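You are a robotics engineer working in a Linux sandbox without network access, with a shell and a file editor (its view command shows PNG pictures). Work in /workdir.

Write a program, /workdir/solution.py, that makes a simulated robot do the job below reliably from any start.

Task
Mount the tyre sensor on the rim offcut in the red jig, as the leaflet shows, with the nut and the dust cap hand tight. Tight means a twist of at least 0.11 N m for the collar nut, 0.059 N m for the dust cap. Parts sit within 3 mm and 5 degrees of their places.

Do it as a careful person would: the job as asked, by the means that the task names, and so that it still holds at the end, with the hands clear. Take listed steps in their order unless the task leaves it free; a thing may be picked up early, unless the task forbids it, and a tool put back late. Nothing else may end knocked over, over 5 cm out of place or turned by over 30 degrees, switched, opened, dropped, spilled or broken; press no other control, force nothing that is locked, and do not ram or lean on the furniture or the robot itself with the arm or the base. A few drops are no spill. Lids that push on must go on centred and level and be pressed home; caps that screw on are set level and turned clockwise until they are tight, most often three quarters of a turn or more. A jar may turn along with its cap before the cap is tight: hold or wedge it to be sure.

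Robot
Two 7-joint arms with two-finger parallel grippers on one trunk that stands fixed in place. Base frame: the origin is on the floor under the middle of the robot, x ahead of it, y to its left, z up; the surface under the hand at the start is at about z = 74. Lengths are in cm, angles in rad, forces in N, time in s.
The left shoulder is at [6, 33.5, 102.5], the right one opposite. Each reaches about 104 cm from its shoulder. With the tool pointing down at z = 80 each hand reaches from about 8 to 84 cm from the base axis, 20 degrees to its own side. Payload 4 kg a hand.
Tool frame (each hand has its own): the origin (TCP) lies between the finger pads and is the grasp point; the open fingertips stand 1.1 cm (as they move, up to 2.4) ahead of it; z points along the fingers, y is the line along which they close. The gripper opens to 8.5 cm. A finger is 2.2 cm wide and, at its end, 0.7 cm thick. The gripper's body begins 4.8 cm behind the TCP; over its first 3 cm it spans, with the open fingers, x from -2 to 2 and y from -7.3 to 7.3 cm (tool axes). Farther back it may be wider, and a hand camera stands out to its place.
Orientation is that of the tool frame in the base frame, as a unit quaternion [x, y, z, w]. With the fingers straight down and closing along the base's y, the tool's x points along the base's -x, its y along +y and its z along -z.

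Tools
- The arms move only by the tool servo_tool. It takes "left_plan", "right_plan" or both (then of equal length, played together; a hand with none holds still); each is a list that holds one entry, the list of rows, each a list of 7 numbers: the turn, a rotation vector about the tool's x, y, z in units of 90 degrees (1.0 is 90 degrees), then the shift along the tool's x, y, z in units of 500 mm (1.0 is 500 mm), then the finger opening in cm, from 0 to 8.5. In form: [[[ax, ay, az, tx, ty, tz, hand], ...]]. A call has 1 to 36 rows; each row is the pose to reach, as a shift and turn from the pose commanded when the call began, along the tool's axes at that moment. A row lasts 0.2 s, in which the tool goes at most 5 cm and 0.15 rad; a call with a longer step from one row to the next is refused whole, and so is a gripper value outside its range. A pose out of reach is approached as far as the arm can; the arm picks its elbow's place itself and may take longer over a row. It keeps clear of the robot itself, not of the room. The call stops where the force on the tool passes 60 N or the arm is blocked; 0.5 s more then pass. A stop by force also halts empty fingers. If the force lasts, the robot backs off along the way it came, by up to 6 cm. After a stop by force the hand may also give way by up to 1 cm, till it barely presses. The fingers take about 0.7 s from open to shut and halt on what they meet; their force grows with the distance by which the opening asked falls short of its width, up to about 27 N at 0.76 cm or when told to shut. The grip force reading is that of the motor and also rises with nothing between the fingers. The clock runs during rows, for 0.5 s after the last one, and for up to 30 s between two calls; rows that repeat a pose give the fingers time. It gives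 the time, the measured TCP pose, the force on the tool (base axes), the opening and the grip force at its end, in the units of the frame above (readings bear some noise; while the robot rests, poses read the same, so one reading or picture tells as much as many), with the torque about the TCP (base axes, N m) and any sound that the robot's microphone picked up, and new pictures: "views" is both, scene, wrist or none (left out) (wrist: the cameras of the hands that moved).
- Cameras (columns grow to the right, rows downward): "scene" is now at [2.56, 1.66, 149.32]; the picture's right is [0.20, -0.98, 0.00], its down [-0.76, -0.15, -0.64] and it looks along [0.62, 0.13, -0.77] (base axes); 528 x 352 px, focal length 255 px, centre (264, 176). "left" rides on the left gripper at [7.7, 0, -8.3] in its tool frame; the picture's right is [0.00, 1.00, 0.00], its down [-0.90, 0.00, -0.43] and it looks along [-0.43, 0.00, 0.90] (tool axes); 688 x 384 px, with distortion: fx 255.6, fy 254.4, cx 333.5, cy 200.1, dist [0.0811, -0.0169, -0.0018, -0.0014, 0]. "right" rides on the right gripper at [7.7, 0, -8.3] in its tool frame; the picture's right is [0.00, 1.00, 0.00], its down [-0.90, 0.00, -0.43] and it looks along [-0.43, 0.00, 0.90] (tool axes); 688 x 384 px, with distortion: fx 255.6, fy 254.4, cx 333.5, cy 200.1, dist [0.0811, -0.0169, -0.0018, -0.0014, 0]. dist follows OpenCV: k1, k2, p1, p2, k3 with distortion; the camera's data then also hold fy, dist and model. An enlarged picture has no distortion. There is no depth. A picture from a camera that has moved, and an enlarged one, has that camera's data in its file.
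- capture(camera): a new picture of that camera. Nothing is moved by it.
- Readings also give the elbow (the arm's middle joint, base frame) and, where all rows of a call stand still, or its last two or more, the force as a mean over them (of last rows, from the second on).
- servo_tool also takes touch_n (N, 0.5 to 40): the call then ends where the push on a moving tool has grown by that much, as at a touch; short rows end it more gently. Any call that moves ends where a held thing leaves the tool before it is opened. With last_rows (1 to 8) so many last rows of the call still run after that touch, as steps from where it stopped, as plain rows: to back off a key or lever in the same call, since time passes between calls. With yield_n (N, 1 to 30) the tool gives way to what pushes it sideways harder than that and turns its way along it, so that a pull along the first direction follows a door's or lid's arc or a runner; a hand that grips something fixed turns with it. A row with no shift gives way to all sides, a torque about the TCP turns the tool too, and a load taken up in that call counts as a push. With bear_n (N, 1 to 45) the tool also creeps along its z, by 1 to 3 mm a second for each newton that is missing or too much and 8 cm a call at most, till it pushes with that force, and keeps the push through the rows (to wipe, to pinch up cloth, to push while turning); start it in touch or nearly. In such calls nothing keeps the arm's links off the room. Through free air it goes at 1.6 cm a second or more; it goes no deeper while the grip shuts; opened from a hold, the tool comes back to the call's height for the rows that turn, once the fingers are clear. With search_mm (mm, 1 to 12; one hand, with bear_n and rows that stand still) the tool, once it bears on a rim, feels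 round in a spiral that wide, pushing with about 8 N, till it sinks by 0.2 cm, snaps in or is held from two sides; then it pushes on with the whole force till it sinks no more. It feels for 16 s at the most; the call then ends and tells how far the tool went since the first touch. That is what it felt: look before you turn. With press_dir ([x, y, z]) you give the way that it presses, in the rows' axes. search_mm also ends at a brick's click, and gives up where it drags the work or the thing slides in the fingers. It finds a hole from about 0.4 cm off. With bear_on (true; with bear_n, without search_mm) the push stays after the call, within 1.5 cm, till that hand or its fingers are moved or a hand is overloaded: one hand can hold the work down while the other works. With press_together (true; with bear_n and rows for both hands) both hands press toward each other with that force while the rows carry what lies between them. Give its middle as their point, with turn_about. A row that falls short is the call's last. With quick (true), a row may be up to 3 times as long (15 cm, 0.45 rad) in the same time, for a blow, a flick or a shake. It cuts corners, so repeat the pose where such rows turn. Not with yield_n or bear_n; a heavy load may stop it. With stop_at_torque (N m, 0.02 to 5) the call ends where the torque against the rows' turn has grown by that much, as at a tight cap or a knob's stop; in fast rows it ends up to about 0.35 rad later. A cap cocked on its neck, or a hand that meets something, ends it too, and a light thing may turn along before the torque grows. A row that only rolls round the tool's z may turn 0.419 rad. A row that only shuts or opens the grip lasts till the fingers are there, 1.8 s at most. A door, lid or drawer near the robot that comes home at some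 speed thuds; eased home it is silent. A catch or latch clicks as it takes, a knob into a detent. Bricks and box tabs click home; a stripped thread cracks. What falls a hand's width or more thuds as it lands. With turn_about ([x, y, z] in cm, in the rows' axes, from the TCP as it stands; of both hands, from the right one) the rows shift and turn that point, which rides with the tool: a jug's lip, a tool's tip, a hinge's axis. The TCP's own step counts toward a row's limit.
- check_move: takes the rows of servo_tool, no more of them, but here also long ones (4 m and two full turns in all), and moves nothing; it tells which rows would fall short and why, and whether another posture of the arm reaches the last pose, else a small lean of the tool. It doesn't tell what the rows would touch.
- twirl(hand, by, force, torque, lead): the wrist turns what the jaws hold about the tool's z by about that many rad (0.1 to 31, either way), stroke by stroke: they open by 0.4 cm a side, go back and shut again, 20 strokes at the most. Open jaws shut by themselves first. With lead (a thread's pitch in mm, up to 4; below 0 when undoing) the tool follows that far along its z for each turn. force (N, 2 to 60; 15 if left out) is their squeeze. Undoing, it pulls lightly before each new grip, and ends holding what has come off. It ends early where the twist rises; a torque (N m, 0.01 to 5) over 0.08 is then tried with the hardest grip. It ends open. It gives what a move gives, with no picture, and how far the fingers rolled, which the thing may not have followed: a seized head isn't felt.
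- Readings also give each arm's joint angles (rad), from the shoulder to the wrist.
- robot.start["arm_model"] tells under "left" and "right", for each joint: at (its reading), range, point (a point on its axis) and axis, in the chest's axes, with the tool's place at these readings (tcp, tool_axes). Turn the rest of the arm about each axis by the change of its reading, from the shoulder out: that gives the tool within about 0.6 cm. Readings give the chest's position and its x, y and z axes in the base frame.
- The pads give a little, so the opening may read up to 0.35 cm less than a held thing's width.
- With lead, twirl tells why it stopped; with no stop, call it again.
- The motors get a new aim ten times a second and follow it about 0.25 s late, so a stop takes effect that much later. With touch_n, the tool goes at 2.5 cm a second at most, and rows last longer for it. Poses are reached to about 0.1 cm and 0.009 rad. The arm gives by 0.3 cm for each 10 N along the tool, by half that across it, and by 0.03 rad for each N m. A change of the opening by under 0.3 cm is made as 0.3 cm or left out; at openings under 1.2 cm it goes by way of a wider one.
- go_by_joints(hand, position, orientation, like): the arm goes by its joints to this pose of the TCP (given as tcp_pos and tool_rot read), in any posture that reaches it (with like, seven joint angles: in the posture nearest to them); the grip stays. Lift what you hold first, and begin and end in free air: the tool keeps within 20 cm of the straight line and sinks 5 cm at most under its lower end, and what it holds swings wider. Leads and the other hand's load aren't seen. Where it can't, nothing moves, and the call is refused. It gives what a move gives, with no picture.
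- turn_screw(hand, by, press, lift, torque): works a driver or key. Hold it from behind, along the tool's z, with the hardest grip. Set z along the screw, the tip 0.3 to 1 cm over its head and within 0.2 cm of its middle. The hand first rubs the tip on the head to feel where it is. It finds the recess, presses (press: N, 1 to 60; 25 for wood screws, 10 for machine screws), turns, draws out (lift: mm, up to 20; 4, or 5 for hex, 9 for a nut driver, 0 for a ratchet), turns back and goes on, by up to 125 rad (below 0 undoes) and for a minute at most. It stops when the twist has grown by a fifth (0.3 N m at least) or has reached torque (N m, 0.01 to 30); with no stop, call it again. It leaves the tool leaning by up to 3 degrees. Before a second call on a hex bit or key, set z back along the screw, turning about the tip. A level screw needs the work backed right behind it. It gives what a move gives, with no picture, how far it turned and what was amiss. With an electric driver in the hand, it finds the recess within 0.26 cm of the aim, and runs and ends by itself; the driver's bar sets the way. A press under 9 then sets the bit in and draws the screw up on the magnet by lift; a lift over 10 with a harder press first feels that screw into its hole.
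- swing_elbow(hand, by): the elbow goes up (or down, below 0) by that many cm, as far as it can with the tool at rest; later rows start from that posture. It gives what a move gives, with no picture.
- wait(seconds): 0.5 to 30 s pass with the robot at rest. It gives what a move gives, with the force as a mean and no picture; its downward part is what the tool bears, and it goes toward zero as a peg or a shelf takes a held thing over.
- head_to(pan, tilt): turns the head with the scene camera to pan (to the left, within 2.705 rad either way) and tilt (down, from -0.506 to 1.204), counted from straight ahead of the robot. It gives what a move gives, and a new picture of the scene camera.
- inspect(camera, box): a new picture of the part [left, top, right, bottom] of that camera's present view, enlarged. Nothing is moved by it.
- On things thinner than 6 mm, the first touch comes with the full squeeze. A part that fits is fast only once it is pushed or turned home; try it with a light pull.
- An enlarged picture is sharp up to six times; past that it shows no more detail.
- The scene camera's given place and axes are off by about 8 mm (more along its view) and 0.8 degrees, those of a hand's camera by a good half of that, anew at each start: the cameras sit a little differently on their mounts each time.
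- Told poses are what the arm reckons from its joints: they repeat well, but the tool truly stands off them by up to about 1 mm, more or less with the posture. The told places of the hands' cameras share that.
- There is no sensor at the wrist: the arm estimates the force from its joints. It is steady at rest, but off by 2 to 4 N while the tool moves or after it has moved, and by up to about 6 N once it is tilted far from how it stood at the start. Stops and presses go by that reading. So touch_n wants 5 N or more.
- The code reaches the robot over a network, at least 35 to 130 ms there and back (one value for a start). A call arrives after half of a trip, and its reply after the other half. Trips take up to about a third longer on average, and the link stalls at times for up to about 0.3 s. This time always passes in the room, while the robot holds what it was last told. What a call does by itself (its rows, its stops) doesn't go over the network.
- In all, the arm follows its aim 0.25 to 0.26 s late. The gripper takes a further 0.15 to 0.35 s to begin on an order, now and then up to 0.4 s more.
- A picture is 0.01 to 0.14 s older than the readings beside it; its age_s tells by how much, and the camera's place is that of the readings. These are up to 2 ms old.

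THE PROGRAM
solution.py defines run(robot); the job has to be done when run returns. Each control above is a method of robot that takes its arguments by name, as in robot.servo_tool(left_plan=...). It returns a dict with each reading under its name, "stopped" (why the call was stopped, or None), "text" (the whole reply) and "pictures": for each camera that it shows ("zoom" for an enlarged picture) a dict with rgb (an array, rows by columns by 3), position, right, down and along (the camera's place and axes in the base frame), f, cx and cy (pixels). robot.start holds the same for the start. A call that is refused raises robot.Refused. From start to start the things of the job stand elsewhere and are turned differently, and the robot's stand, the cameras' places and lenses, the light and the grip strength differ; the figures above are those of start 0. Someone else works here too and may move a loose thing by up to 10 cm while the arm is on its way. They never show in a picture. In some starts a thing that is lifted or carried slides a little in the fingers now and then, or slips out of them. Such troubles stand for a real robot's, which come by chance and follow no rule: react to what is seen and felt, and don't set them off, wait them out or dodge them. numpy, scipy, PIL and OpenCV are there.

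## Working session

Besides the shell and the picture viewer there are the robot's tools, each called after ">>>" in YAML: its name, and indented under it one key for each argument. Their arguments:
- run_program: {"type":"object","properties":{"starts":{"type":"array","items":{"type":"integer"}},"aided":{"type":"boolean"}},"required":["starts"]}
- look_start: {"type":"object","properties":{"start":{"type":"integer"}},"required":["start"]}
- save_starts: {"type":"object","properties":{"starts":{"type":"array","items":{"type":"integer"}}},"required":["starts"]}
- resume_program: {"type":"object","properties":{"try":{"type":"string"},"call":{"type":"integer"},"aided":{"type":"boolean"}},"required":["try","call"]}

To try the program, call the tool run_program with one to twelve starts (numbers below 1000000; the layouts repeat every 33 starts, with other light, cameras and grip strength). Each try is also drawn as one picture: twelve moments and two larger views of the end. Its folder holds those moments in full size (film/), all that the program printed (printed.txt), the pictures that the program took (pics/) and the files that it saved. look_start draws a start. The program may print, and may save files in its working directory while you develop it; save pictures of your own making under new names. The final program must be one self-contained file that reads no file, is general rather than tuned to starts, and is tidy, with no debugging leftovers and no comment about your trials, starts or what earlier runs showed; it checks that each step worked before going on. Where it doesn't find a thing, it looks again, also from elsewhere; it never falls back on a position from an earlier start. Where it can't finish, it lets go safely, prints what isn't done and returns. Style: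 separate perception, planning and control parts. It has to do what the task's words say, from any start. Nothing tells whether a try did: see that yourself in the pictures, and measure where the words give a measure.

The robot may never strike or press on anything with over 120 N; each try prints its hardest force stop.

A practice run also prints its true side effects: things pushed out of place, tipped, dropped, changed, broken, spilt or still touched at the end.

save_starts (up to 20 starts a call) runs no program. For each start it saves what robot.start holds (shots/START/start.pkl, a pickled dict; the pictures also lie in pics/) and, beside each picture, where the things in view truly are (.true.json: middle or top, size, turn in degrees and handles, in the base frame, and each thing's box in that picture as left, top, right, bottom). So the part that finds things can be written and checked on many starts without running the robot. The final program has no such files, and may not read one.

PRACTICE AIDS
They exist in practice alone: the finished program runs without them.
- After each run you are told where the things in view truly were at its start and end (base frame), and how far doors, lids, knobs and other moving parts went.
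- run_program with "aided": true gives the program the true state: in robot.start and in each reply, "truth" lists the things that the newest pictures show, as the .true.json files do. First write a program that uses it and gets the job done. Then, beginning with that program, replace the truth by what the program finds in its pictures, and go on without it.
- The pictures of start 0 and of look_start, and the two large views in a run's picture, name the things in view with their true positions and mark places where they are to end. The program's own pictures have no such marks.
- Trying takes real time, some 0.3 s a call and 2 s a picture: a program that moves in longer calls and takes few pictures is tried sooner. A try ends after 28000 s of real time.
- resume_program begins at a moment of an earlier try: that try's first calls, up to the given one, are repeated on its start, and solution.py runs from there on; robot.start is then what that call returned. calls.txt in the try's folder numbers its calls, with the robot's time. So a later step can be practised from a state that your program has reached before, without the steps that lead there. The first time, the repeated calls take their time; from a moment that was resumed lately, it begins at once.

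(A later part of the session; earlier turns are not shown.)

>>> run_program:
  starts: [0,2,3,4,5,7,8,9,10,11,12,13]

```text
start 0: the program ran to its end; ended at 156 s after 93 calls; force stops 0; side effects: none; picture: runs/033_start0/film.png
truly, at the start (base frame, cm): valve jig middle [72.2, 14.9, 78.3], turned 95.0 degrees; upright tyre sensor middle [60.0, 29.0, 78.7], turned -90.0 degrees; sealing grommet middle [68.0, -7.0, 76.3], turned -90.0 degrees; wheel rim offcut middle [70.9, 31.0, 76.9], turned -90.0 degrees; collar nut middle [70.8, -13.9, 76.0], turned -67.0 degrees; dust cap middle [49.1, -3.5, 75.9], turned -3.0 degrees; blue parts board middle [63.0, 9.0, 75.1], turned -90.0 degrees
truly, at the end (base frame, cm): valve jig middle [72.2, 14.9, 78.3], turned 95.0 degrees; upright tyre sensor middle [72.2, 14.9, 80.5], turned -85.0 degrees; sealing grommet middle [72.2, 14.9, 80.5], turned -124.0 degrees; wheel rim offcut middle [77.8, 14.9, 75.9], turned 91.0 degrees; collar nut middle [70.8, -13.9, 76.0], turned -67.0 degrees; dust cap middle [49.1, -3.5, 75.9], turned -4.0 degrees; blue parts board middle [63.0, 9.0, 75.1], turned -90.0 degrees; valve mount leaflet middle [90.0, 9.0, 87.3], turned -90.0 degrees

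start 2: the program ran to its end; ended at 565 s after 194 calls; force stops 0; side effects: none; picture: runs/033_start2/film.png
truly, at the start (base frame, cm): valve jig middle [64.2, 14.7, 78.3], turned -124.0 degrees; upright tyre sensor middle [60.0, 29.0, 78.7], turned -90.0 degrees; sealing grommet middle [68.0, -7.0, 76.3], turned -90.0 degrees; wheel rim offcut middle [70.9, 31.0, 76.9], turned -90.0 degrees; collar nut middle [63.0, -14.0, 76.4], turned -90.0 degrees; dust cap middle [56.2, 3.0, 75.9], turned -47.0 degrees; blue parts board middle [63.0, 9.0, 75.1], turned -90.0 degrees
truly, at the end (base frame, cm): valve jig middle [64.2, 14.7, 78.3], turned -125.0 degrees; upright tyre sensor middle [64.2, 14.8, 80.5], turned 55.0 degrees; sealing grommet middle [64.2, 14.7, 80.5], turned 4.0 degrees; wheel rim offcut middle [64.6, 14.5, 81.4], turned -125.0 degrees; collar nut middle [64.2, 14.8, 81.8], turned -84.0 degrees; dust cap middle [64.2, 14.8, 83.9], turned -37.0 degrees; blue parts board middle [63.0, 9.0, 75.1], turned -90.0 degrees; valve mount leaflet middle [89.8, 9.0, 87.3], turned -90.0 degrees

start 3: the program ran to its end; ended at 248 s after 138 calls; force stops 0; side effects: rim offcut is still touched; picture: runs/033_start3/film.png
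truly, at the start (base frame, cm): valve jig middle [64.7, 4.3, 78.3], turned -99.0 degrees; upright tyre sensor middle [64.9, 33.8, 78.7], turned -90.0 degrees; sealing grommet middle [73.0, -2.1, 76.3], turned -90.0 degrees; wheel rim offcut middle [75.8, 35.8, 76.9], turned -90.0 degrees; collar nut middle [70.1, -9.0, 76.0], turned -70.0 degrees; dust cap middle [54.4, -3.2, 75.9], turned 162.0 degrees; blue parts board middle [68.0, 13.9, 75.1], turned -90.0 degrees
truly, at the end (base frame, cm): valve jig middle [64.7, 4.3, 78.3], turned -98.0 degrees; upright tyre sensor middle [64.8, 4.4, 80.5], turned -98.0 degrees; sealing grommet middle [64.8, 4.4, 80.5], turned -130.0 degrees; wheel rim offcut middle [65.0, 4.6, 85.6], turned -99.0 degrees; collar nut middle [70.1, -9.0, 76.0], turned -70.0 degrees; dust cap middle [54.4, -3.2, 75.9], turned 162.0 degrees; blue parts board middle [68.0, 13.9, 75.1], turned -90.0 degrees; valve mount leaflet middle [94.8, 14.0, 87.3], turned -90.0 degrees

start 4: the program ran to its end; ended at 551 s after 188 calls; force stops 0; side effects: none; picture: runs/033_start4/film.png
truly, at the start (base frame, cm): valve jig middle [67.1, 15.0, 78.3], turned -99.0 degrees; upright tyre sensor middle [60.0, 29.0, 78.7], turned -90.0 degrees; sealing grommet middle [68.0, -7.0, 76.3], turned -90.0 degrees; wheel rim offcut middle [70.9, 31.0, 76.9], turned -90.0 degrees; collar nut middle [72.0, -14.2, 76.0], turned 94.0 degrees; dust cap middle [49.9, 0.9, 75.9], turned -79.0 degrees; blue parts board middle [63.0, 9.0, 75.1], turned -90.0 degrees
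truly, at the end (base frame, cm): valve jig middle [67.1, 15.0, 78.3], turned -99.0 degrees; upright tyre sensor middle [67.1, 14.9, 80.5], turned -100.0 degrees; sealing grommet middle [67.1, 14.9, 80.5], turned -145.0 degrees; wheel rim offcut middle [67.5, 14.9, 81.4], turned -100.0 degrees; collar nut middle [67.1, 14.9, 81.8], turned 84.0 degrees; dust cap middle [67.1, 14.9, 83.9], turned -59.0 degrees; blue parts board middle [63.0, 9.0, 75.1], turned -90.0 degrees; valve mount leaflet middle [89.8, 9.0, 87.3], turned -90.0 degrees

start 5: the program ran to its end; ended at 619 s after 216 calls; force stops 0; side effects: none; picture: runs/033_start5/film.png
truly, at the start (base frame, cm): valve jig middle [69.2, 10.4, 78.3], turned -56.0 degrees; upright tyre sensor middle [65.0, 34.0, 78.7], turned -90.0 degrees; sealing grommet middle [73.0, -2.0, 76.3], turned -90.0 degrees; wheel rim offcut middle [75.9, 36.0, 76.9], turned -90.0 degrees; collar nut middle [68.0, -9.0, 76.4], turned -90.0 degrees; dust cap middle [52.7, -0.6, 75.9], turned -17.0 degrees; blue parts board middle [68.0, 14.0, 75.1], turned -90.0 degrees
truly, at the end (base frame, cm): valve jig middle [69.2, 10.4, 78.3], turned -56.0 degrees; upright tyre sensor middle [69.2, 10.4, 80.5], turned -56.0 degrees; sealing grommet middle [69.2, 10.4, 80.5], turned -95.0 degrees; wheel rim offcut middle [69.6, 10.7, 81.4], turned -56.0 degrees; collar nut middle [69.2, 10.4, 81.8], turned -98.0 degrees; dust cap middle [69.2, 10.4, 83.9], turned -14.0 degrees; blue parts board middle [68.0, 14.0, 75.1], turned -90.0 degrees; valve mount leaflet middle [95.1, 15.3, 87.3], turned -91.0 degrees

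start 7: the program ran to its end; ended at 576 s after 201 calls; force stops 0; side effects: none; picture: runs/033_start7/film.png
truly, at the start (base frame, cm): valve jig middle [69.6, 12.9, 78.3], turned 108.0 degrees; upright tyre sensor middle [60.0, 29.0, 78.7], turned -90.0 degrees; sealing grommet middle [68.0, -7.0, 76.3], turned -90.0 degrees; wheel rim offcut middle [70.9, 31.0, 76.9], turned -90.0 degrees; collar nut middle [63.0, -14.0, 76.4], turned -90.0 degrees; dust cap middle [58.0, 17.7, 75.9], turned 152.0 degrees; blue parts board middle [63.0, 9.0, 75.1], turned -90.0 degrees; valve mount leaflet middle [89.8, 9.0, 87.3], turned -90.0 degrees
truly, at the end (base frame, cm): valve jig middle [69.6, 13.0, 78.3], turned 108.0 degrees; upright tyre sensor middle [69.6, 13.0, 80.5], turned -73.0 degrees; sealing grommet middle [69.6, 13.0, 80.5], turned -108.0 degrees; wheel rim offcut middle [69.2, 12.9, 81.4], turned 108.0 degrees; collar nut middle [69.6, 13.0, 81.8], turned -105.0 degrees; dust cap middle [69.6, 13.0, 83.9], turned 141.0 degrees; blue parts board middle [63.0, 9.0, 75.1], turned -90.0 degrees; valve mount leaflet middle [89.8, 9.0, 87.3], turned -90.0 degrees

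start 8: the program ran to its end; ended at 603 s after 208 calls; force stops 0; side effects: none; picture: runs/033_start8/film.png
truly, at the start (base frame, cm): valve jig middle [67.4, 9.8, 78.3], turned -133.0 degrees; upright tyre sensor middle [60.0, 29.0, 78.7], turned -90.0 degrees; sealing grommet middle [68.0, -7.0, 76.3], turned -90.0 degrees; wheel rim offcut middle [70.9, 31.0, 76.9], turned -90.0 degrees; collar nut middle [68.6, -13.2, 76.0], turned 24.0 degrees; dust cap middle [53.9, 25.0, 75.9], turned -2.0 degrees; blue parts board middle [63.0, 9.0, 75.1], turned -90.0 degrees
truly, at the end (base frame, cm): valve jig middle [67.4, 9.9, 78.3], turned -133.0 degrees; upright tyre sensor middle [67.5, 9.9, 80.5], turned 46.0 degrees; sealing grommet middle [67.5, 9.9, 80.5], turned 8.0 degrees; wheel rim offcut middle [67.8, 9.6, 81.4], turned -134.0 degrees; collar nut middle [67.5, 9.9, 81.8], turned 29.0 degrees; dust cap middle [67.5, 9.9, 83.9], turned -18.0 degrees; blue parts board middle [63.0, 9.0, 75.1], turned -90.0 degrees; valve mount leaflet middle [89.8, 9.0, 87.3], turned -90.0 degrees

start 9: the program ran to its end; ended at 128 s after 86 calls; force stops 0; side effects: none; picture: runs/033_start9/film.png
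truly, at the start (base frame, cm): valve jig middle [61.5, 12.6, 78.3], turned -119.0 degrees; upright tyre sensor middle [60.0, 29.0, 78.7], turned -90.0 degrees; sealing grommet middle [68.0, -7.0, 76.3], turned -90.0 degrees; wheel rim offcut middle [70.9, 31.0, 76.9], turned -90.0 degrees; collar nut middle [63.0, -14.0, 76.4], turned -90.0 degrees; dust cap middle [54.0, 2.4, 75.9], turned -168.0 degrees; blue parts board middle [63.0, 9.0, 75.1], turned -90.0 degrees
truly, at the end (base frame, cm): valve jig middle [61.5, 12.6, 78.3], turned -119.0 degrees; upright tyre sensor middle [61.5, 12.7, 80.5], turned -118.0 degrees; sealing grommet middle [68.0, -7.0, 76.3], turned -90.0 degrees; wheel rim offcut middle [70.9, 31.0, 76.9], turned -90.0 degrees; collar nut middle [63.0, -14.0, 76.4], turned -90.0 degrees; dust cap middle [54.0, 2.4, 75.9], turned -168.0 degrees; blue parts board middle [63.0, 9.0, 75.1], turned -90.0 degrees; valve mount leaflet middle [89.8, 9.0, 87.3], turned -90.0 degrees

start 10: the program ran to its end; ended at 206 s after 122 calls; force stops 0; side effects: none; picture: runs/033_start10/film.png
truly, at the start (base frame, cm): valve jig middle [69.9, 4.7, 78.3], turned 152.0 degrees; upright tyre sensor middle [60.0, 24.0, 78.7], turned -90.0 degrees; sealing grommet middle [68.0, -12.0, 76.3], turned -90.0 degrees; wheel rim offcut middle [70.9, 26.0, 76.9], turned -90.0 degrees; collar nut middle [59.2, -15.3, 76.0], turned -40.0 degrees; dust cap middle [47.3, -15.1, 75.9], turned -40.0 degrees; blue parts board middle [63.0, 4.0, 75.1], turned -90.0 degrees
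truly, at the end (base frame, cm): valve jig middle [69.9, 4.7, 78.3], turned 152.0 degrees; wheel rim offcut middle [69.8, 4.4, 81.4], turned 152.0 degrees; collar nut middle [59.2, -15.2, 76.0], turned -40.0 degrees; dust cap middle [47.3, -15.1, 75.9], turned -40.0 degrees; blue parts board middle [63.0, 4.0, 75.1], turned -90.0 degrees; valve mount leaflet middle [89.8, 4.0, 87.3], turned -90.0 degrees

start 11: the program ran to its end; ended at 583 s after 192 calls; force stops 0; side effects: none; picture: runs/033_start11/film.png
truly, at the start (base frame, cm): valve jig middle [66.3, 11.1, 78.3], turned 57.0 degrees; upright tyre sensor middle [60.0, 29.0, 78.7], turned -90.0 degrees; sealing grommet middle [68.0, -7.0, 76.3], turned -90.0 degrees; wheel rim offcut middle [70.9, 31.0, 76.9], turned -90.0 degrees; collar nut middle [59.3, -12.4, 76.0], turned 61.0 degrees; dust cap middle [55.0, 22.6, 75.9], turned 16.0 degrees; blue parts board middle [63.0, 9.0, 75.1], turned -90.0 degrees
truly, at the end (base frame, cm): valve jig middle [66.3, 11.1, 78.3], turned 57.0 degrees; upright tyre sensor middle [66.3, 11.2, 80.5], turned 56.0 degrees; sealing grommet middle [66.3, 11.2, 80.5], turned 17.0 degrees; wheel rim offcut middle [66.0, 11.4, 81.4], turned 56.0 degrees; collar nut middle [66.3, 11.2, 81.8], turned 35.0 degrees; dust cap middle [66.3, 11.2, 83.9], turned 11.0 degrees; blue parts board middle [63.0, 9.0, 75.1], turned -90.0 degrees; valve mount leaflet middle [89.8, 9.0, 87.3], turned -90.0 degrees

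start 12: the program ran to its end; ended at 581 s after 195 calls; force stops 0; side effects: none; picture: runs/033_start12/film.png
truly, at the start (base frame, cm): valve jig middle [70.3, -0.7, 78.3], turned -113.0 degrees; upright tyre sensor middle [65.0, 19.0, 78.7], turned -90.0 degrees; sealing grommet middle [73.0, -17.0, 76.3], turned -90.0 degrees; wheel rim offcut middle [75.9, 21.0, 76.9], turned -90.0 degrees; collar nut middle [66.0, -23.1, 76.0], turned 83.0 degrees; dust cap middle [62.7, 9.1, 75.9], turned -77.0 degrees; blue parts board middle [68.0, -1.0, 75.1], turned -90.0 degrees
truly, at the end (base frame, cm): valve jig middle [68.7, 0.1, 78.3], turned -111.0 degrees; upright tyre sensor middle [68.7, 0.1, 80.5], turned -112.0 degrees; sealing grommet middle [68.7, 0.1, 80.5], turned -152.0 degrees; wheel rim offcut middle [69.1, 0.0, 81.4], turned -112.0 degrees; collar nut middle [68.7, 0.1, 81.8], turned -52.0 degrees; dust cap middle [68.7, 0.1, 83.9], turned -98.0 degrees; blue parts board middle [68.0, -1.0, 75.1], turned -90.0 degrees; valve mount leaflet middle [94.8, -1.0, 87.3], turned -90.0 degrees

start 13: the program ran to its end; ended at 605 s after 215 calls; force stops 0; side effects: none; picture: runs/033_start13/film.png
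truly, at the start (base frame, cm): valve jig middle [72.1, 3.9, 78.3], turned 121.0 degrees; upright tyre sensor middle [60.0, 29.0, 78.7], turned -90.0 degrees; sealing grommet middle [68.0, -7.0, 76.3], turned -90.0 degrees; wheel rim offcut middle [70.9, 31.0, 76.9], turned -90.0 degrees; collar nut middle [63.0, -14.0, 76.4], turned -90.0 degrees; dust cap middle [52.4, 17.0, 75.9], turned -63.0 degrees; blue parts board middle [63.0, 9.0, 75.1], turned -90.0 degrees
truly, at the end (base frame, cm): valve jig middle [70.7, 4.6, 78.3], turned 122.0 degrees; upright tyre sensor middle [70.7, 4.7, 80.5], turned -59.0 degrees; wheel rim offcut middle [70.3, 4.5, 81.4], turned 122.0 degrees; collar nut middle [70.7, 4.7, 81.8], turned -90.0 degrees; dust cap middle [70.7, 4.7, 83.9], turned -76.0 degrees; blue parts board middle [63.0, 9.0, 75.1], turned -90.0 degrees; valve mount leaflet middle [89.8, 9.0, 87.3], turned -90.0 degrees
```

```bash
cd /workdir; for s in 0 9 10; do echo "== $s"; tail -n 14 runs/033_start$s/log.txt | cut -c1-170; done; echo; grep -h "TROUBLE\|CHECK .*False\|!!" runs/033_start*/log.txt | cut -c1-150 | sort | uniq -c | sort -rn | head -30
```

```text
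== 0
 76 CHECKPOINT
 80   stereo rim 0.0 0.95 692 369 [70.515 30.903  0.913  0.005  0.003 -1.573]
 80   stereo rim -1.57 0.63 629 131 [73.493 30.957  3.937 -1.276 -1.24   1.196]
 80   stereo rim -2.82 0.72 524 160 [70.728 30.888  2.733 -2.108 -2.101  0.245]
 83   pre-grasp 0.82 [-0.012 -0.028 -0.012  0.     0.    -0.001] [70.897 30.913 77.778 -0.     0.     4.709]
 84   lowered -0.02 [-0.8  1.  -0.2]
 85   gripped 5.56 [ 0.027 -0.017 -0.022  0.006  0.003  0.003] [-1.1  1.  -0.6]
 86 placing rim 0.1 [71.773 14.738 82.149 -0.002 -0.006  1.655]
 89     held 0.75 0.75 [-0.001  0.008  0.001] [-0.005  0.     0.006]
 89     held 0.83 0.79 [-0.068  0.031  0.17 ] [-0.006 -0.007  0.002]
 90   jig 0.69 [ 0.026 -0.037 -0.003  0.     0.     0.001]
 91    !! stopped in row 5 (left hand): the held thing left the tool; the commanded pose is now the measured one
 91       slack 5 [ 0.061 -0.056  0.018  0.005  0.002  0.004] [-1.  -0.1 -0.6] stopped in row 5 (left hand): the held thing left the tool; the comman
 91 TROUBLE stopped in row 5 (left hand): the held thing left the tool; the commanded pose is now the measured one 4.52 [71.87 14.71 89.55]
== 9
 79    !! left hand out of reach, approached as far as the arm can: row 1 (row 1: joint 1 at its end (1 is at the shoulder); short by 1.6 cm and 0.087 rad)
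 79       slack 8 [-0.704 -3.38  -8.967  0.078  0.143 -0.201] [0.3 1.6 1.2] 
 80   pre-grasp 0.88 [ 0.007 -0.001 -0.001  0.     0.     0.   ] [67.649 -6.401 78.281 -0.212 -0.212  2.357]
 81    !! left hand out of reach, approached as far as the arm can: row 2 (row 2: joint 1 at its end (1 is at the shoulder); short by 0.5 cm and 0.017 rad)
 81       slack 18 [ 0.602 -1.844 -4.877  0.032  0.064 -0.088] [-1.   0.5  0.9] 
 82    !! left hand out of reach, approached as far as the arm can: row 3 (row 3: joint 1 at its end (1 is at the shoulder); short by 0.4 cm and 0.017 rad)
 82       slack 18 [ 0.455 -1.781 -4.334  0.024  0.062 -0.082] [ 0.2 -0.2  3.1] 
 83    !! left hand out of reach, approached as far as the arm can: row 2 (row 2: joint 1 at its end (1 is at the shoulder); short by 0.5 cm and 0.017 rad)
 83       slack 18 [ 0.441 -2.055 -4.675  0.027  0.069 -0.092] [-1.1  0.1  3.1] 
 84    !! left hand out of reach, approached as far as the arm can: row 2 (row 2: joint 1 at its end (1 is at the shoulder); short by 0.4 cm and 0.017 rad)
 84       slack 18 [ 0.399 -2.113 -4.46   0.028  0.069 -0.091] [-1.2  0.   2.5] 
 84   lowered 10.11 [-1.2  0.   2.5]
 84 TROUBLE the fingers met something on the way to the grommet 3.31 [68.   -1.55 88.39]
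 86       slack 3 [-0.075 -0.08  -0.069 -0.007 -0.004 -0.004] [0.9 1.  1. ] 
== 10
111   inspect jig 0.39 [ 0.002  0.011  0.004  0.     0.    -0.002]
111   check rim 0.88 [-0.036 -0.052  5.377 -0.021  0.002  0.001]
111   check sensor 0.61 [ 0.003 -0.057  1.811 -0.004  0.     0.001]
111 CHECK rim True
111 CHECKPOINT
115   stereo collar nut 0.0 0.86 519 228 [ 59.196 -15.176   0.054  -0.004  -0.005   0.864]
115   stereo collar nut 1.71 0.17 472 -118 [ 59.465 -16.153   0.331   0.189  -2.254  -1.961]
115   stereo collar nut 3.14 0.49 353 24 [ 59.211 -15.195   0.511   2.839   1.299  -0.043]
117   pre-grasp 0.89 [0.006 0.003 0.002 0.    0.    0.003] [ 59.067 -14.805  78.198  -0.188  -0.067   1.915]
118   lowered -0.07 [1.4 0.  0.2]
119   gripped 1.4 [ 0.027 -0.     0.055  0.006 -0.001 -0.001] [ 0.7 -0.5 -1.1]
120    !! stopped in row 5 (left hand): the held thing left the tool; the commanded pose is now the measured one
120       slack 5 [ 0.006 -0.04  -0.067  0.007 -0.001 -0.002] [ 0.8 -0.9 -1.4] stopped in row 5 (left hand): the held thing left the tool; the comman
120 TROUBLE stopped in row 5 (left hand): the held thing left the tool; the commanded pose is now the measured one 0.0 [ 59.11 -14.8   80.74]

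      1 161 TROUBLE the dust cap is no longer where it was 2.81 [52.18 17.17 81.01]
      1 136 TROUBLE the rim won't go into its place 5.56 [65.    4.56 86.37]
      1 120 TROUBLE stopped in row 5 (left hand): the held thing left the tool; the commanded pose is now the measured one 0.0 [ 59.11 -14.8   80.74]
      1 120    !! stopped in row 5 (left hand): the held thing left the tool; the commanded pose is now the measured one
      1  91 TROUBLE stopped in row 5 (left hand): the held thing left the tool; the commanded pose is now the measured one 4.52 [71.87 14.71 89.55]
      1  91    !! stopped in row 5 (left hand): the held thing left the tool; the commanded pose is now the measured one
      1  84 TROUBLE the fingers met something on the way to the grommet 3.31 [68.   -1.55 88.39]
      1  84    !! left hand out of reach, approached as far as the arm can: row 2 (row 2: joint 1 at its end (1 is at the shoulder); short by 0.4 cm and 0.017
      1  83    !! left hand out of reach, approached as far as the arm can: row 2 (row 2: joint 1 at its end (1 is at the shoulder); short by 0.5 cm and 0.017
      1  82    !! left hand out of reach, approached as far as the arm can: row 3 (row 3: joint 1 at its end (1 is at the shoulder); short by 0.4 cm and 0.017
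      1  81    !! left hand out of reach, approached as far as the arm can: row 2 (row 2: joint 1 at its end (1 is at the shoulder); short by 0.5 cm and 0.017
      1  79    !! left hand out of reach, approached as far as the arm can: row 1 (row 1: joint 1 at its end (1 is at the shoulder); short by 1.6 cm and 0.087
      1  77    !! left hand out of reach, approached as far as the arm can: row 2 (row 2: joint 1 at its end (1 is at the shoulder); short by 1.5 cm and 0.0 r
      1  74    !! left hand out of reach, approached as far as the arm can: row 2 (row 2: joint 1 at its end (1 is at the shoulder); short by 0.7 cm and 0.0 r
      1  72 TROUBLE the fingers met something on the way to the grommet 3.31 [68.12 -1.31 88.41]
      1  72    !! left hand out of reach, approached as far as the arm can: row 2 (row 2: joint 1 at its end (1 is at the shoulder); short by 0.4 cm and 0.017
      1  71    !! left hand out of reach, approached as far as the arm can: row 3 (row 3: joint 1 at its end (1 is at the shoulder); short by 0.5 cm and 0.017
      1  70    !! left hand out of reach, approached as far as the arm can: row 2 (row 2: joint 1 at its end (1 is at the shoulder); short by 0.5 cm and 0.017
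      1  69    !! left hand out of reach, approached as far as the arm can: row 2 (row 2: joint 1 at its end (1 is at the shoulder); short by 0.5 cm and 0.017
      1  67    !! left hand out of reach, approached as far as the arm can: row 1 (row 1: joint 1 at its end (1 is at the shoulder); short by 1.6 cm and 0.087
      1  65    !! left hand out of reach, approached as far as the arm can: row 2 (row 2: joint 1 at its end (1 is at the shoulder); short by 1.8 cm and 0.0 r
      1  62    !! left hand out of reach, approached as far as the arm can: row 2 (row 2: joint 1 at its end (1 is at the shoulder); short by 0.9 cm and 0.0 r
      1  60 TROUBLE the fingers met something on the way to the grommet 3.31 [68.52 -1.44 88.23]
      1  60    !! left hand out of reach, approached as far as the arm can: row 2 (row 2: joint 1 at its end (1 is at the shoulder); short by 0.4 cm and 0.017
      1  59 TROUBLE the fingers did not close on the grommet 1.37 [67.57 -6.55 78.05]
      1  59    !! left hand out of reach, approached as far as the arm can: row 2 (row 2: joint 1 at its end (1 is at the shoulder); short by 0.5 cm and 0.017
      1  58 TROUBLE the fingers did not close on the grommet 1.36 [72.54 -1.52 78.07]
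      1  58    !! left hand out of reach, approached as far as the arm can: row 4 (row 4: joint 1 at its end (1 is at the shoulder); short by 0.4 cm and 0.017
      1  57 TROUBLE the fingers did not close on the grommet 1.32 [67.61 -6.55 78.11]
      1  57    !! left hand out of reach, approached as far as the arm can: row 2 (row 2: joint 1 at its end (1 is at the shoulder); short by 0.5 cm and 0.017
```

```bash
cd /workdir; ls; ls src dev runs | head -100; wc -l src/*.py; cat build.sh; cat dev/run_dev.py
```

```text
build.sh
dev
mont.py
pics
runs
shots
solution.py
src
start0
summ.py
dev:
base.py
c1.py
cal0.py
cal1.py
cal2.py
e1.py
e10.py
e11.py
e12.py
e13.py
e14.py
e15.py
e16.py
e2.py
e3.py
e4.py
e5.py
e6.py
e7.py
e8.py
e9.py
e_rim.py
fing.py
fit0.py
head.py
load.py
m6.npy
meas.py
meas2.py
run_dev.py
shot.py
side.py
t1.py
t2.py
t3.py
t4.py
t5.py
t6.py
t7.py
t8.py
t9.py
t_survey.py
util.py
x6.npy
x6b.npy

runs:
001_start0
003_start4
004_start6
005_start6
007_start6
008_start6
009_start6
010_start6
011_start6
012_start6
013_start6
014_start6
015_start6
016_start6
017_start6
018_start6
019_start6
020_start6
021_start6
022_start0
022_start1
022_start10
022_start12
022_start13
022_start19
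022_start2
022_start20
022_start3
022_start4
022_start5
022_start8
023_start1
024_start1
025_start1
026_start1
027_start1
027_start12
028_start1
028_start12
029_start12
030_start1
030_start12
031_start1
032_start1
032_start12
033_start0
033_start10
033_start11
033_start12
033_start13
033_start2
033_start3
  187 src/10_geometry.py
  209 src/20_models.py
  408 src/30_perception.py
  235 src/40_planning.py
   83 src/50_control.py
  360 src/60_job.py
    4 src/70_run.py
 1486 total
#!/bin/bash
# usage: build.sh            -> dev build;  build.sh RUN CALL [extra files] -> dev build resuming from a checkpoint;  build.sh final
cd /workdir
if [ "$1" = final ]; then
  cat src/*.py | grep -v '#DBG$' > solution.py
else
  cat src/[0-6]*.py dev/run_dev.py > solution.py
  if [ -n "$2" ] && [ -d "runs/$1" ]; then
    echo "STATE=$(grep "^{\"call\": $2," runs/$1/state.jsonl | tail -1)" >> solution.py; shift 2
  fi
  [ -n "$1" ] && cat "$@" >> solution.py
fi
python3 -c "exec(open('solution.py').read())"


import json as _json
STATE=None
_t=[0.0,0]
def log(*items):
    np.set_printoptions(precision=3, suppress=True, linewidth=200)
    with open("log.txt", "a") as out:
        print(f"{_t[1]:3d}", *items, file=out)
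class Counting:
    def __init__(s,r): s._r=r; s.start=r.start; s.Refused=r.Refused
    def __getattr__(s,name):
        f=getattr(s._r,name)
        def call(**k):
            _t[1]+=1; r=f(**k)
            t=r.get('text','')
            for line in t.splitlines():
                if any(w in line for w in ('sound','thud','crack','click','out of reach','slid','left the','blocked')): log('   !!',line[:200])
            for cam,p in r.get('pictures',{}).items():
                with open('pics.txt','a') as o: print(_t[1],cam,p['position'],p['f'],file=o)
            return r
        return call
PARTS={p.name:p for p in ORDER}
def dump(job):
    sc=job.scene
    d=dict(call=_t[1],mount=job.eye.mount.tolist(),told=job.eye.told_mount.tolist(),chroma=[float(x) for x in job.eye.board_chroma],level=float(sc.level),board=sc.board.points[sc.board.vertices].tolist(),clutter=np.round(sc.clutter,2).tolist(),jig=sc.jig.tolist(),
      loose={p.name:v.tolist() for p,v in sc.loose.items()},seated={p.name:v.tolist() for p,v in sc.seated.items()},opening=float(job.arm.opening))
    with open('state.jsonl','a') as o: print(_json.dumps(d),file=o)
    log('CHECKPOINT')
def restore(job,d):
    sc=job.scene; A=np.array; _t[1]=d['call']
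    job.eye.mount=A(d['mount']); job.eye.told_mount=A(d['told']); job.eye.board_chroma=A(d['chroma'],np.float32); sc.level=d['level']; sc.add_board(A(d['board'])); sc.clutter=A(d['clutter']); sc.jig=A(d['jig'])
    sc.loose={PARTS[k]:A(v) for k,v in d['loose'].items()}; sc.seated={PARTS[k]:A(v) for k,v in d['seated'].items()}; job.arm.opening=d['opening']
_pick=Job.pick_up
def _pick_up(self,part):
    dump(self); return _pick(self,part)
Job.pick_up=_pick_up
def make_job(robot):
    robot=Counting(robot)
    if STATE:
        if 'left' not in robot.start.get('pictures',{}):
            robot.start=dict(robot.start); robot.start['pictures']={'left':robot.capture(camera='left')['pictures']['left']}
    job=Job(robot)
    if STATE: restore(job,STATE)
    return job
def run(robot):
    make_job(robot).do()
```

```bash
cd /workdir; cat src/0*.py src/10_geometry.py src/20_models.py
```

```text
import functools
import itertools
from dataclasses import dataclass

import cv2
import numpy as np
from scipy.optimize import least_squares
from scipy.spatial import ConvexHull
from scipy.spatial.transform import Rotation

# ======================================================================================
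# Geometry. Lengths are in cm, angles in rad; a pose is a 4 x 4 matrix.
# ======================================================================================

X, Y, Z = np.eye(3)


def unit(v):
    v = np.asarray(v, float)
    return v / np.maximum(np.linalg.norm(v, axis=-1, keepdims=True), 1e-12)


def pose(position=(0, 0, 0), axes=np.eye(3)):
    out = np.eye(4)
    out[:3, :3], out[:3, 3] = axes, position
    return out


def shift(x=0.0, y=0.0, z=0.0):
    return pose((x, y, z))


def turn(axis, angle):
    return pose(axes=cv2.Rodrigues(np.asarray(axis, float) * angle)[0])


def nudge(six):
    """The pose given by a shift and a rotation vector."""
    return pose(six[:3], cv2.Rodrigues(np.array(six[3:6], float))[0])


def six_of(p):
    return np.r_[p[:3, 3], Rotation.from_matrix(p[:3, :3]).as_rotvec()]


def inverse(p):
    return pose(-p[:3, :3].T @ p[:3, 3], p[:3, :3].T)


def apply(p, points):
    return np.asarray(points, float) @ p[:3, :3].T + p[:3, 3]


def heading(p):
    return float(np.arctan2(p[1, 0], p[0, 0]))


def lean(p):
    """How far a pose's z axis is off the vertical."""
    return float(np.arccos(np.clip(p[2, 2], -1, 1)))


def wrap(angle, period=2 * np.pi):
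    return (angle + period / 2) % period - period / 2


def upright(position, yaw=0.0):
    return shift(*position) @ turn(Z, yaw)


def raised(p, height):
    return shift(z=height) @ p


def distance(a, b):
    return float(np.linalg.norm(a[:3, 3] - b[:3, 3]))


def swing(start, end):
    """The rotation vector that takes one direction to another by the shortest way."""
    axis = np.cross(start, end)
    return unit(axis) * np.arctan2(np.linalg.norm(axis), np.dot(start, end))


def polygon(radius, z, count):
    angles = np.arange(count) * 2 * np.pi / count
    return np.stack([radius * np.cos(angles), radius * np.sin(angles), np.full(count, float(z))], axis=1)


class Shape:
    """Sample points on the edges of a body, with the convex solids that can hide them."""

    SKIN = 0.02

    def __init__(self, spacing):
        self.spacing = spacing
        self.points, self.tangents, self.radii = np.zeros((0, 3)), np.zeros((0, 3)), np.zeros(0)
        self.faces = np.zeros((0, 2, 3))
        self.solids, self.corners = [], np.zeros((0, 3))

    def _add(self, points, tangents, radius=0.0, faces=0.0):
        for r in ([radius, -radius] if radius else [0.0]):
            self.points = np.vstack([self.points, points])
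            self.tangents = np.vstack([self.tangents, np.broadcast_to(tangents, points.shape)])
            self.radii = np.r_[self.radii, np.full(len(points), r)]
            self.faces = np.vstack([self.faces, np.broadcast_to(faces, (len(points), 2, 3))])

    def line(self, a, b, radius=0.0, faces=0.0):
        """A sharp edge, the outline of a rod, or the rounded edge between faces with these two normals."""
        a, b = np.array(a, float), np.array(b, float)
        count = max(1, int(np.linalg.norm(b - a) / self.spacing + 0.537))
        self._add(a + np.outer((np.arange(count) + 0.5) / count, b - a), unit(b - a), radius, faces)

    def loop(self, points):
        for a, b in zip(points, np.roll(points, -1, axis=0)):
            self.line(a, b)

    def circle(self, radius, z, x=0.0, y=0.0):
        count = max(12, int(2 * np.pi * radius / self.spacing + 0.537))
        ring = polygon(1.0, 0.0, count)
        self._add(radius * ring + (x, y, z), np.cross(Z, ring))

    def solid(self, corners, bevel=0.0):
        corners = np.array(corners, float)
        planes = ConvexHull(corners).equations
        planes = planes[np.unique(planes.round(5), axis=0, return_index=True)[1]]
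        self.solids.append(planes + (0, 0, 0, self.SKIN + 0.3 * bevel))
        self.corners = np.vstack([self.corners, corners])

    def prism(self, face, sweep, edges=True):
        face = np.array(face, float)
        self.solid(np.vstack([face, face + sweep]))
        if edges:
            self.loop(face)
            self.loop(face + sweep)
            for corner in face:
                self.line(corner, corner + sweep)

    def box(self, xs, ys, zs, bevel=0.0, edges=True):
        self.solid(list(itertools.product(xs, ys, zs)), bevel)
        core = [(min(s) + bevel, max(s) - bevel) for s in (xs, ys, zs)]
        for a, b in itertools.combinations(itertools.product(*core), 2):
            across = np.equal(a, b)
            if edges and across.sum() == 2:
                self.line(a, b, bevel, np.diag(np.sign(a - np.mean(core, axis=1)))[across])

    def drum(self, radius, low, high, x=0.0, y=0.0, top_radius=None):
        """An upright cylinder, or with a top radius a cone, without its end circles."""
        self.solid(np.vstack([polygon(radius, low, 16), polygon(top_radius or radius, high, 16)]) + (x, y, 0))
        if top_radius is None:
            self.line((x, y, low), (x, y, high), radius)

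    def join(self, other, place):
        """Take in another body that stands at this pose in this one's frame."""
        axes = place[:3, :3].T
        self.points = np.vstack([self.points, apply(place, other.points)])
        self.tangents = np.vstack([self.tangents, other.tangents @ axes])
        self.radii = np.r_[self.radii, other.radii]
        self.faces = np.vstack([self.faces, other.faces @ axes])
        self.solids += [planes @ inverse(place) for planes in other.solids]
        self.corners = np.vstack([self.corners, apply(place, other.corners)])

    def contour(self, eye, chosen=slice(None)):
        """The edge points as they lie for an eye at this place in the body's frame."""
        points = self.points[chosen]
        return points + self.radii[chosen, None] * unit(np.cross(self.tangents[chosen], points - eye))

    def on_surface(self, eye):
        """Which of the contour points lie on the part of a rounded edge that really exists."""
        outward = self.contour(eye) - self.points
        return np.all(np.einsum("nk,nfk->nf", outward, self.faces) >= 0, axis=1)

    def hides(self, eye, points):
        """Which points the body hides from the eye, both given in its own frame."""
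        hidden = np.zeros(len(points), bool)
        for planes in self.solids:
            start = planes[:, :3] @ eye + planes[:, 3]
            rate = (points - eye) @ planes[:, :3].T
            cut = -start / np.where(np.abs(rate) < 1e-9, 1e-9, rate)
            enter = np.where(rate <= -1e-9, cut, 0.0).max(axis=1)
            leave = np.where(rate > -1e-9, cut, 1.0).min(axis=1)
            hidden |= np.maximum(enter, 0.0) < np.minimum(leave, 1.0)
        return hidden

    def gap(self, points):
        """How far, at least, the nearest of these points is outside the body."""
        return min((points @ planes[:, :3].T + planes[:, 3]).max(axis=1).min() for planes in self.solids)

# ======================================================================================
# Models. A part's frame has its origin in the middle of its underside, with z up.
# ======================================================================================

JIG_DECK, JIG_POSTS, PIN_SPAN = 1.8, 5.25, 5.1
SENSOR_COLLAR, STEM_TIP = 3.2, 7.2
LABEL = np.array([(-4.0, -3.7, JIG_DECK), (4.0, -3.7, JIG_DECK), (4.0, -2.3, JIG_DECK), (-4.0, -2.3, JIG_DECK)])


def jig_shape():
    shape = Shape(0.3)
    shape.box((-6.5, 6.5), (-4.0, 4.0), (0.0, JIG_DECK), 0.25)
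    shape.loop(LABEL)
    wall = ((0.0, JIG_DECK), (0.0, 2.99), (0.15, 3.19), (0.5, 3.19), (0.5, JIG_DECK))
    for end in (-1, 1):
        shape.box((end * 4.3, end * 5.9), (-1.79, 1.79), (JIG_DECK, JIG_POSTS), 0.06)
        shape.drum(0.3, JIG_POSTS, 6.19, end * PIN_SPAN)
        shape.circle(0.3, JIG_POSTS, end * PIN_SPAN)
        shape.circle(0.2, 6.39, end * PIN_SPAN)
        shape.prism([(end * (3.4 + out), -1.25, z) for out, z in wall], (0, 2.5, 0))
        for side in (-1, 1):
            shape.prism([(end * 2.65, side * (0.75 + out), z) for out, z in wall], (end * 0.75, 0, 0))
    return shape


def sensor_shape():
    shape = Shape(0.15)
    profile = []
    for quarter, (x, z) in enumerate(((2.62, 2.26), (-2.62, 2.26), (-2.62, 0.69), (2.62, 0.69))):
        arc = [np.array((np.cos(a), 0, np.sin(a))) for a in (quarter + np.linspace(0, 1, 5)) * np.pi / 2]
        profile += [(x, -0.69, z) + 0.69 * outward for outward in arc]
        shape.line((x, -0.69, z), (x, 0.69, z), 0.69, (arc[0], arc[-1]))
    shape.prism(profile, (0, 1.38, 0), edges=False)
    shape.loop(profile)
    shape.loop(profile + 1.38 * Y[None])
    for radius, low, high in ((0.75, 2.95, SENSOR_COLLAR), (0.458, SENSOR_COLLAR, 5.87), (0.376, 6.0, 7.1)):
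        shape.drum(radius, low, high)
        shape.circle(radius, low)
    shape.drum(0.376, 7.1, STEM_TIP, top_radius=0.3)
    for radius, z in ((0.75, SENSOR_COLLAR), (0.376, 7.1), (0.3, STEM_TIP)):
        shape.circle(radius, z)
    return shape


def grommet_shape():
    shape = Shape(0.1)
    for radius, low, high in ((0.95, 0.0, 0.25), (0.66, 0.25, 0.71)):
        shape.drum(radius, low, high)
        shape.circle(radius, low)
        shape.circle(radius, high)
    shape.circle(0.48, 0.0)
    shape.circle(0.48, 0.71)
    return shape


def rim_shape():
    shape = Shape(0.3)
    plate = ((-2.37, 0.0), (-2.37, 0.4), (2.35, 0.4), (2.5, 0.0))
    bend = ((2.35, 0.4), (2.8, 0.8), (3.2, 0.65), (2.5, 0.0))
    lip = ((2.8, 0.8), (2.8, 1.95), (3.0, 2.1), (3.2, 1.95), (3.2, 0.65))
    for face in (plate, bend, lip):
        shape.prism([(-6.19, y, z) for y, z in face], (12.38, 0, 0), edges=False)
    profile = plate[:3] + lip + plate[3:]
    for y, z in profile:
        shape.line((-6.19, y, z), (6.19, y, z))
    for end in (-1, 1):
        shape.loop([(end * 6.19, y, z) for y, z in profile])
    for x, radius in ((-PIN_SPAN, 0.39), (0.0, 0.72), (PIN_SPAN, 0.39)):
        shape.circle(radius, 0.0, x)
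        shape.circle(radius, 0.4, x)
    return shape


def nut_shape():
    shape = Shape(0.1)
    shape.drum(0.945, 0.0, 0.17)
    shape.prism(polygon(0.814, 0.22, 6), (0, 0, 1.65))
    for radius, z in ((0.945, 0.0), (0.945, 0.17), (0.49, 0.0), (0.49, 1.87)):
        shape.circle(radius, z)
    return shape


def cap_shape():
    shape = Shape(0.08)
    shape.drum(0.646, 0.0, 1.4)
    shape.drum(0.646, 1.4, 1.56, top_radius=0.5)
    for radius, z in ((0.646, 0.0), (0.646, 1.4), (0.5, 1.56), (0.4, 0.0)):
        shape.circle(radius, z)
    return shape


def tip_lead(opening):
    """How far the fingertips stand ahead of the TCP at this opening."""
    return float(np.sqrt(5.75**2 - (opening / 2 - 0.55) ** 2) - 3.3)


@functools.lru_cache(maxsize=64)
def hand_shape(opening):
    """The hand in the tool frame. Only the pads have edges; the rest hides things and takes up room."""
    shape = Shape(0.15)
    tip = tip_lead(opening)
    pad = ((-1.1, 3.75), (-1.1, 1.4), (-0.75, 0.0), (0.75, 0.0), (1.1, 1.4), (1.1, 3.75))
    back = ((0.7, 0.6), (1.25, 0.7), (1.75, 3.8), (0.7, 3.8))
    links = ((0.05, 3.7), (1.75, 3.4), (3.2, 4.6), (max(3.2, 5.6 - opening / 2), 9.0), (0.6 - opening / 2, 9.0))
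    for side in (-1, 1):
        shape.prism([(x, side * opening / 2, tip - up) for x, up in pad], (0, side * 0.75, 0))
        for half, face in ((0.9, back), (2.0, links)):
            shape.prism([(-half, side * (opening / 2 + out), tip - up) for out, up in face], (2 * half, 0, 0), False)
    shape.box((-2.0, 2.0), (-3.0, 3.0), (-8.0, -4.8), edges=False)
    shape.box((-3.9, 3.9), (-4.3, 4.3), (-14.0, -7.8), edges=False)
    shape.box((-6.8, -3.9), (-2.2, 2.2), (-15.0, -8.0), edges=False)
    shape.box((-4.7, 8.0), (-4.7, 4.7), (-31.0, -14.0), edges=False)
    return shape


def camera_shape():
    shape = Shape(1.0)
    shape.box((6.0, 10.6), (-1.8, 1.8), (-12.0, -7.4), edges=False)
    return shape


CAMERA_BODY = camera_shape()


@dataclass(frozen=True)
class Grip:
    """A way to hold a thing, in its own frame."""

    point: tuple  # what goes between the pads
    width: float
    depth: float  # how far the fingertips reach past that point
    spin: float = 0.0  # the pads close along y, turned by this about z
    pitch: float = 0.0  # the lean of the fingers that suits best
    play: float = 1.4  # how much wider the fingers are opened to get round it

    @property
    def opening(self):
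        return self.width + self.play


@dataclass(frozen=True, eq=False)
class Part:
    name: str
    shape: Shape
    colour: str
    cover: float  # the least share of that colour around its middle
    turns: int  # how often it looks the same in a full turn about its z; 0 if it is round
    grip: Grip = None
    seat: float = 0.0  # the height of its underside in the jig's frame once it is set in place
    entry: float = JIG_DECK + STEM_TIP  # that height where it first meets what is there
    fallen: tuple = ()  # the angles about its x at which it can lie after a fall

    def middle(self):
        return (self.shape.corners.min(axis=0) + self.shape.corners.max(axis=0)) / 2

    def radius(self):
        return float(np.linalg.norm(self.shape.corners - self.middle, axis=1).max())

    def resting(self, roll):
        """Its pose when rolled by this angle, on the plane z = 0 with its middle over the origin."""
        rolled = turn(X, roll)
        x, y, _ = apply(rolled, self.middle)
        return shift(-x, -y, -apply(rolled, self.shape.corners)[:, 2].min()) @ rolled

    def yaws(self, roll):
        """The headings to try when looking for it."""
        turns = self.turns if abs(np.sin(roll)) < 0.1 else 1
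        step = min(0.26, 2 * self.shape.spacing / self.radius)
        return np.arange(0, 2 * np.pi / turns, step) if turns else [0.0]


JIG = Part("jig", jig_shape(), "red", 0.35, 1)
SENSOR = Part("sensor", sensor_shape(), "black", 0.22, 2, Grip((0, 0, 2.0), 1.38, 0.7),
              seat=JIG_DECK, entry=3.19, fallen=(np.pi / 2,))
GROMMET = Part("grommet", grommet_shape(), "orange", 0.25, 0, Grip((0, 0, 0.12), 1.9, 0.35, pitch=0.3),
               seat=JIG_DECK + SENSOR_COLLAR, fallen=(np.pi,))
RIM = Part("rim", rim_shape(), "grey", 0.6, 1, Grip((0, 0.41, 0.3), 5.57, 0.55, play=1.9),
           seat=JIG_POSTS, fallen=(-1.57, -2.82))
NUT = Part("collar nut", nut_shape(), "grey", 0.25, 6, Grip((0, 0, 1.25), 1.41, 0.5, pitch=0.2),
           seat=6.38, fallen=(1.71, np.pi))
CAP = Part("dust cap", cap_shape(), "green", 0.35, 0, Grip((0, 0, 0.9), 1.29, 0.45, pitch=0.1),
           seat=8.23, fallen=(np.pi / 2, np.pi))
ORDER = (SENSOR, GROMMET, RIM, NUT, CAP)

POST_GRIPS = [Grip((end * PIN_SPAN, 0, 4.5), width, 0.6, spin)
              for end in (-1, 1) for width, spin in ((3.58, 0.0), (1.6, np.pi / 2))]
RIM_GRIPS = [Grip((x, 0.41, JIG_POSTS + 0.3), 5.57, 0.55) for x in (-2.5, 0.0, 2.5)]


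def assembly(seated):
    """The jig and the parts that sit on it, given with their poses in its frame, as one thing."""
    shape = jig_shape()
    for part, inner in seated.items():
        shape.join(part.shape, inner)
    return Part(JIG.name, shape, RIM.colour if RIM in seated else JIG.colour, 0.2, 1)


@dataclass(frozen=True)
class Thread:
    lead: float  # in mm
    home: float  # the height of the part's underside in the jig's frame once it is screwed down
    torque: float  # in N m, with a good margin over what counts as tight
    snug: float  # how much further the shut fingers may roll after that


THREADS = {NUT: Thread(1.0, 5.75, 0.16, 1.2), CAP: Thread(0.8, 8.05, 0.10, 0.6)}cat: 'src/0*.py': No such file or directory
```

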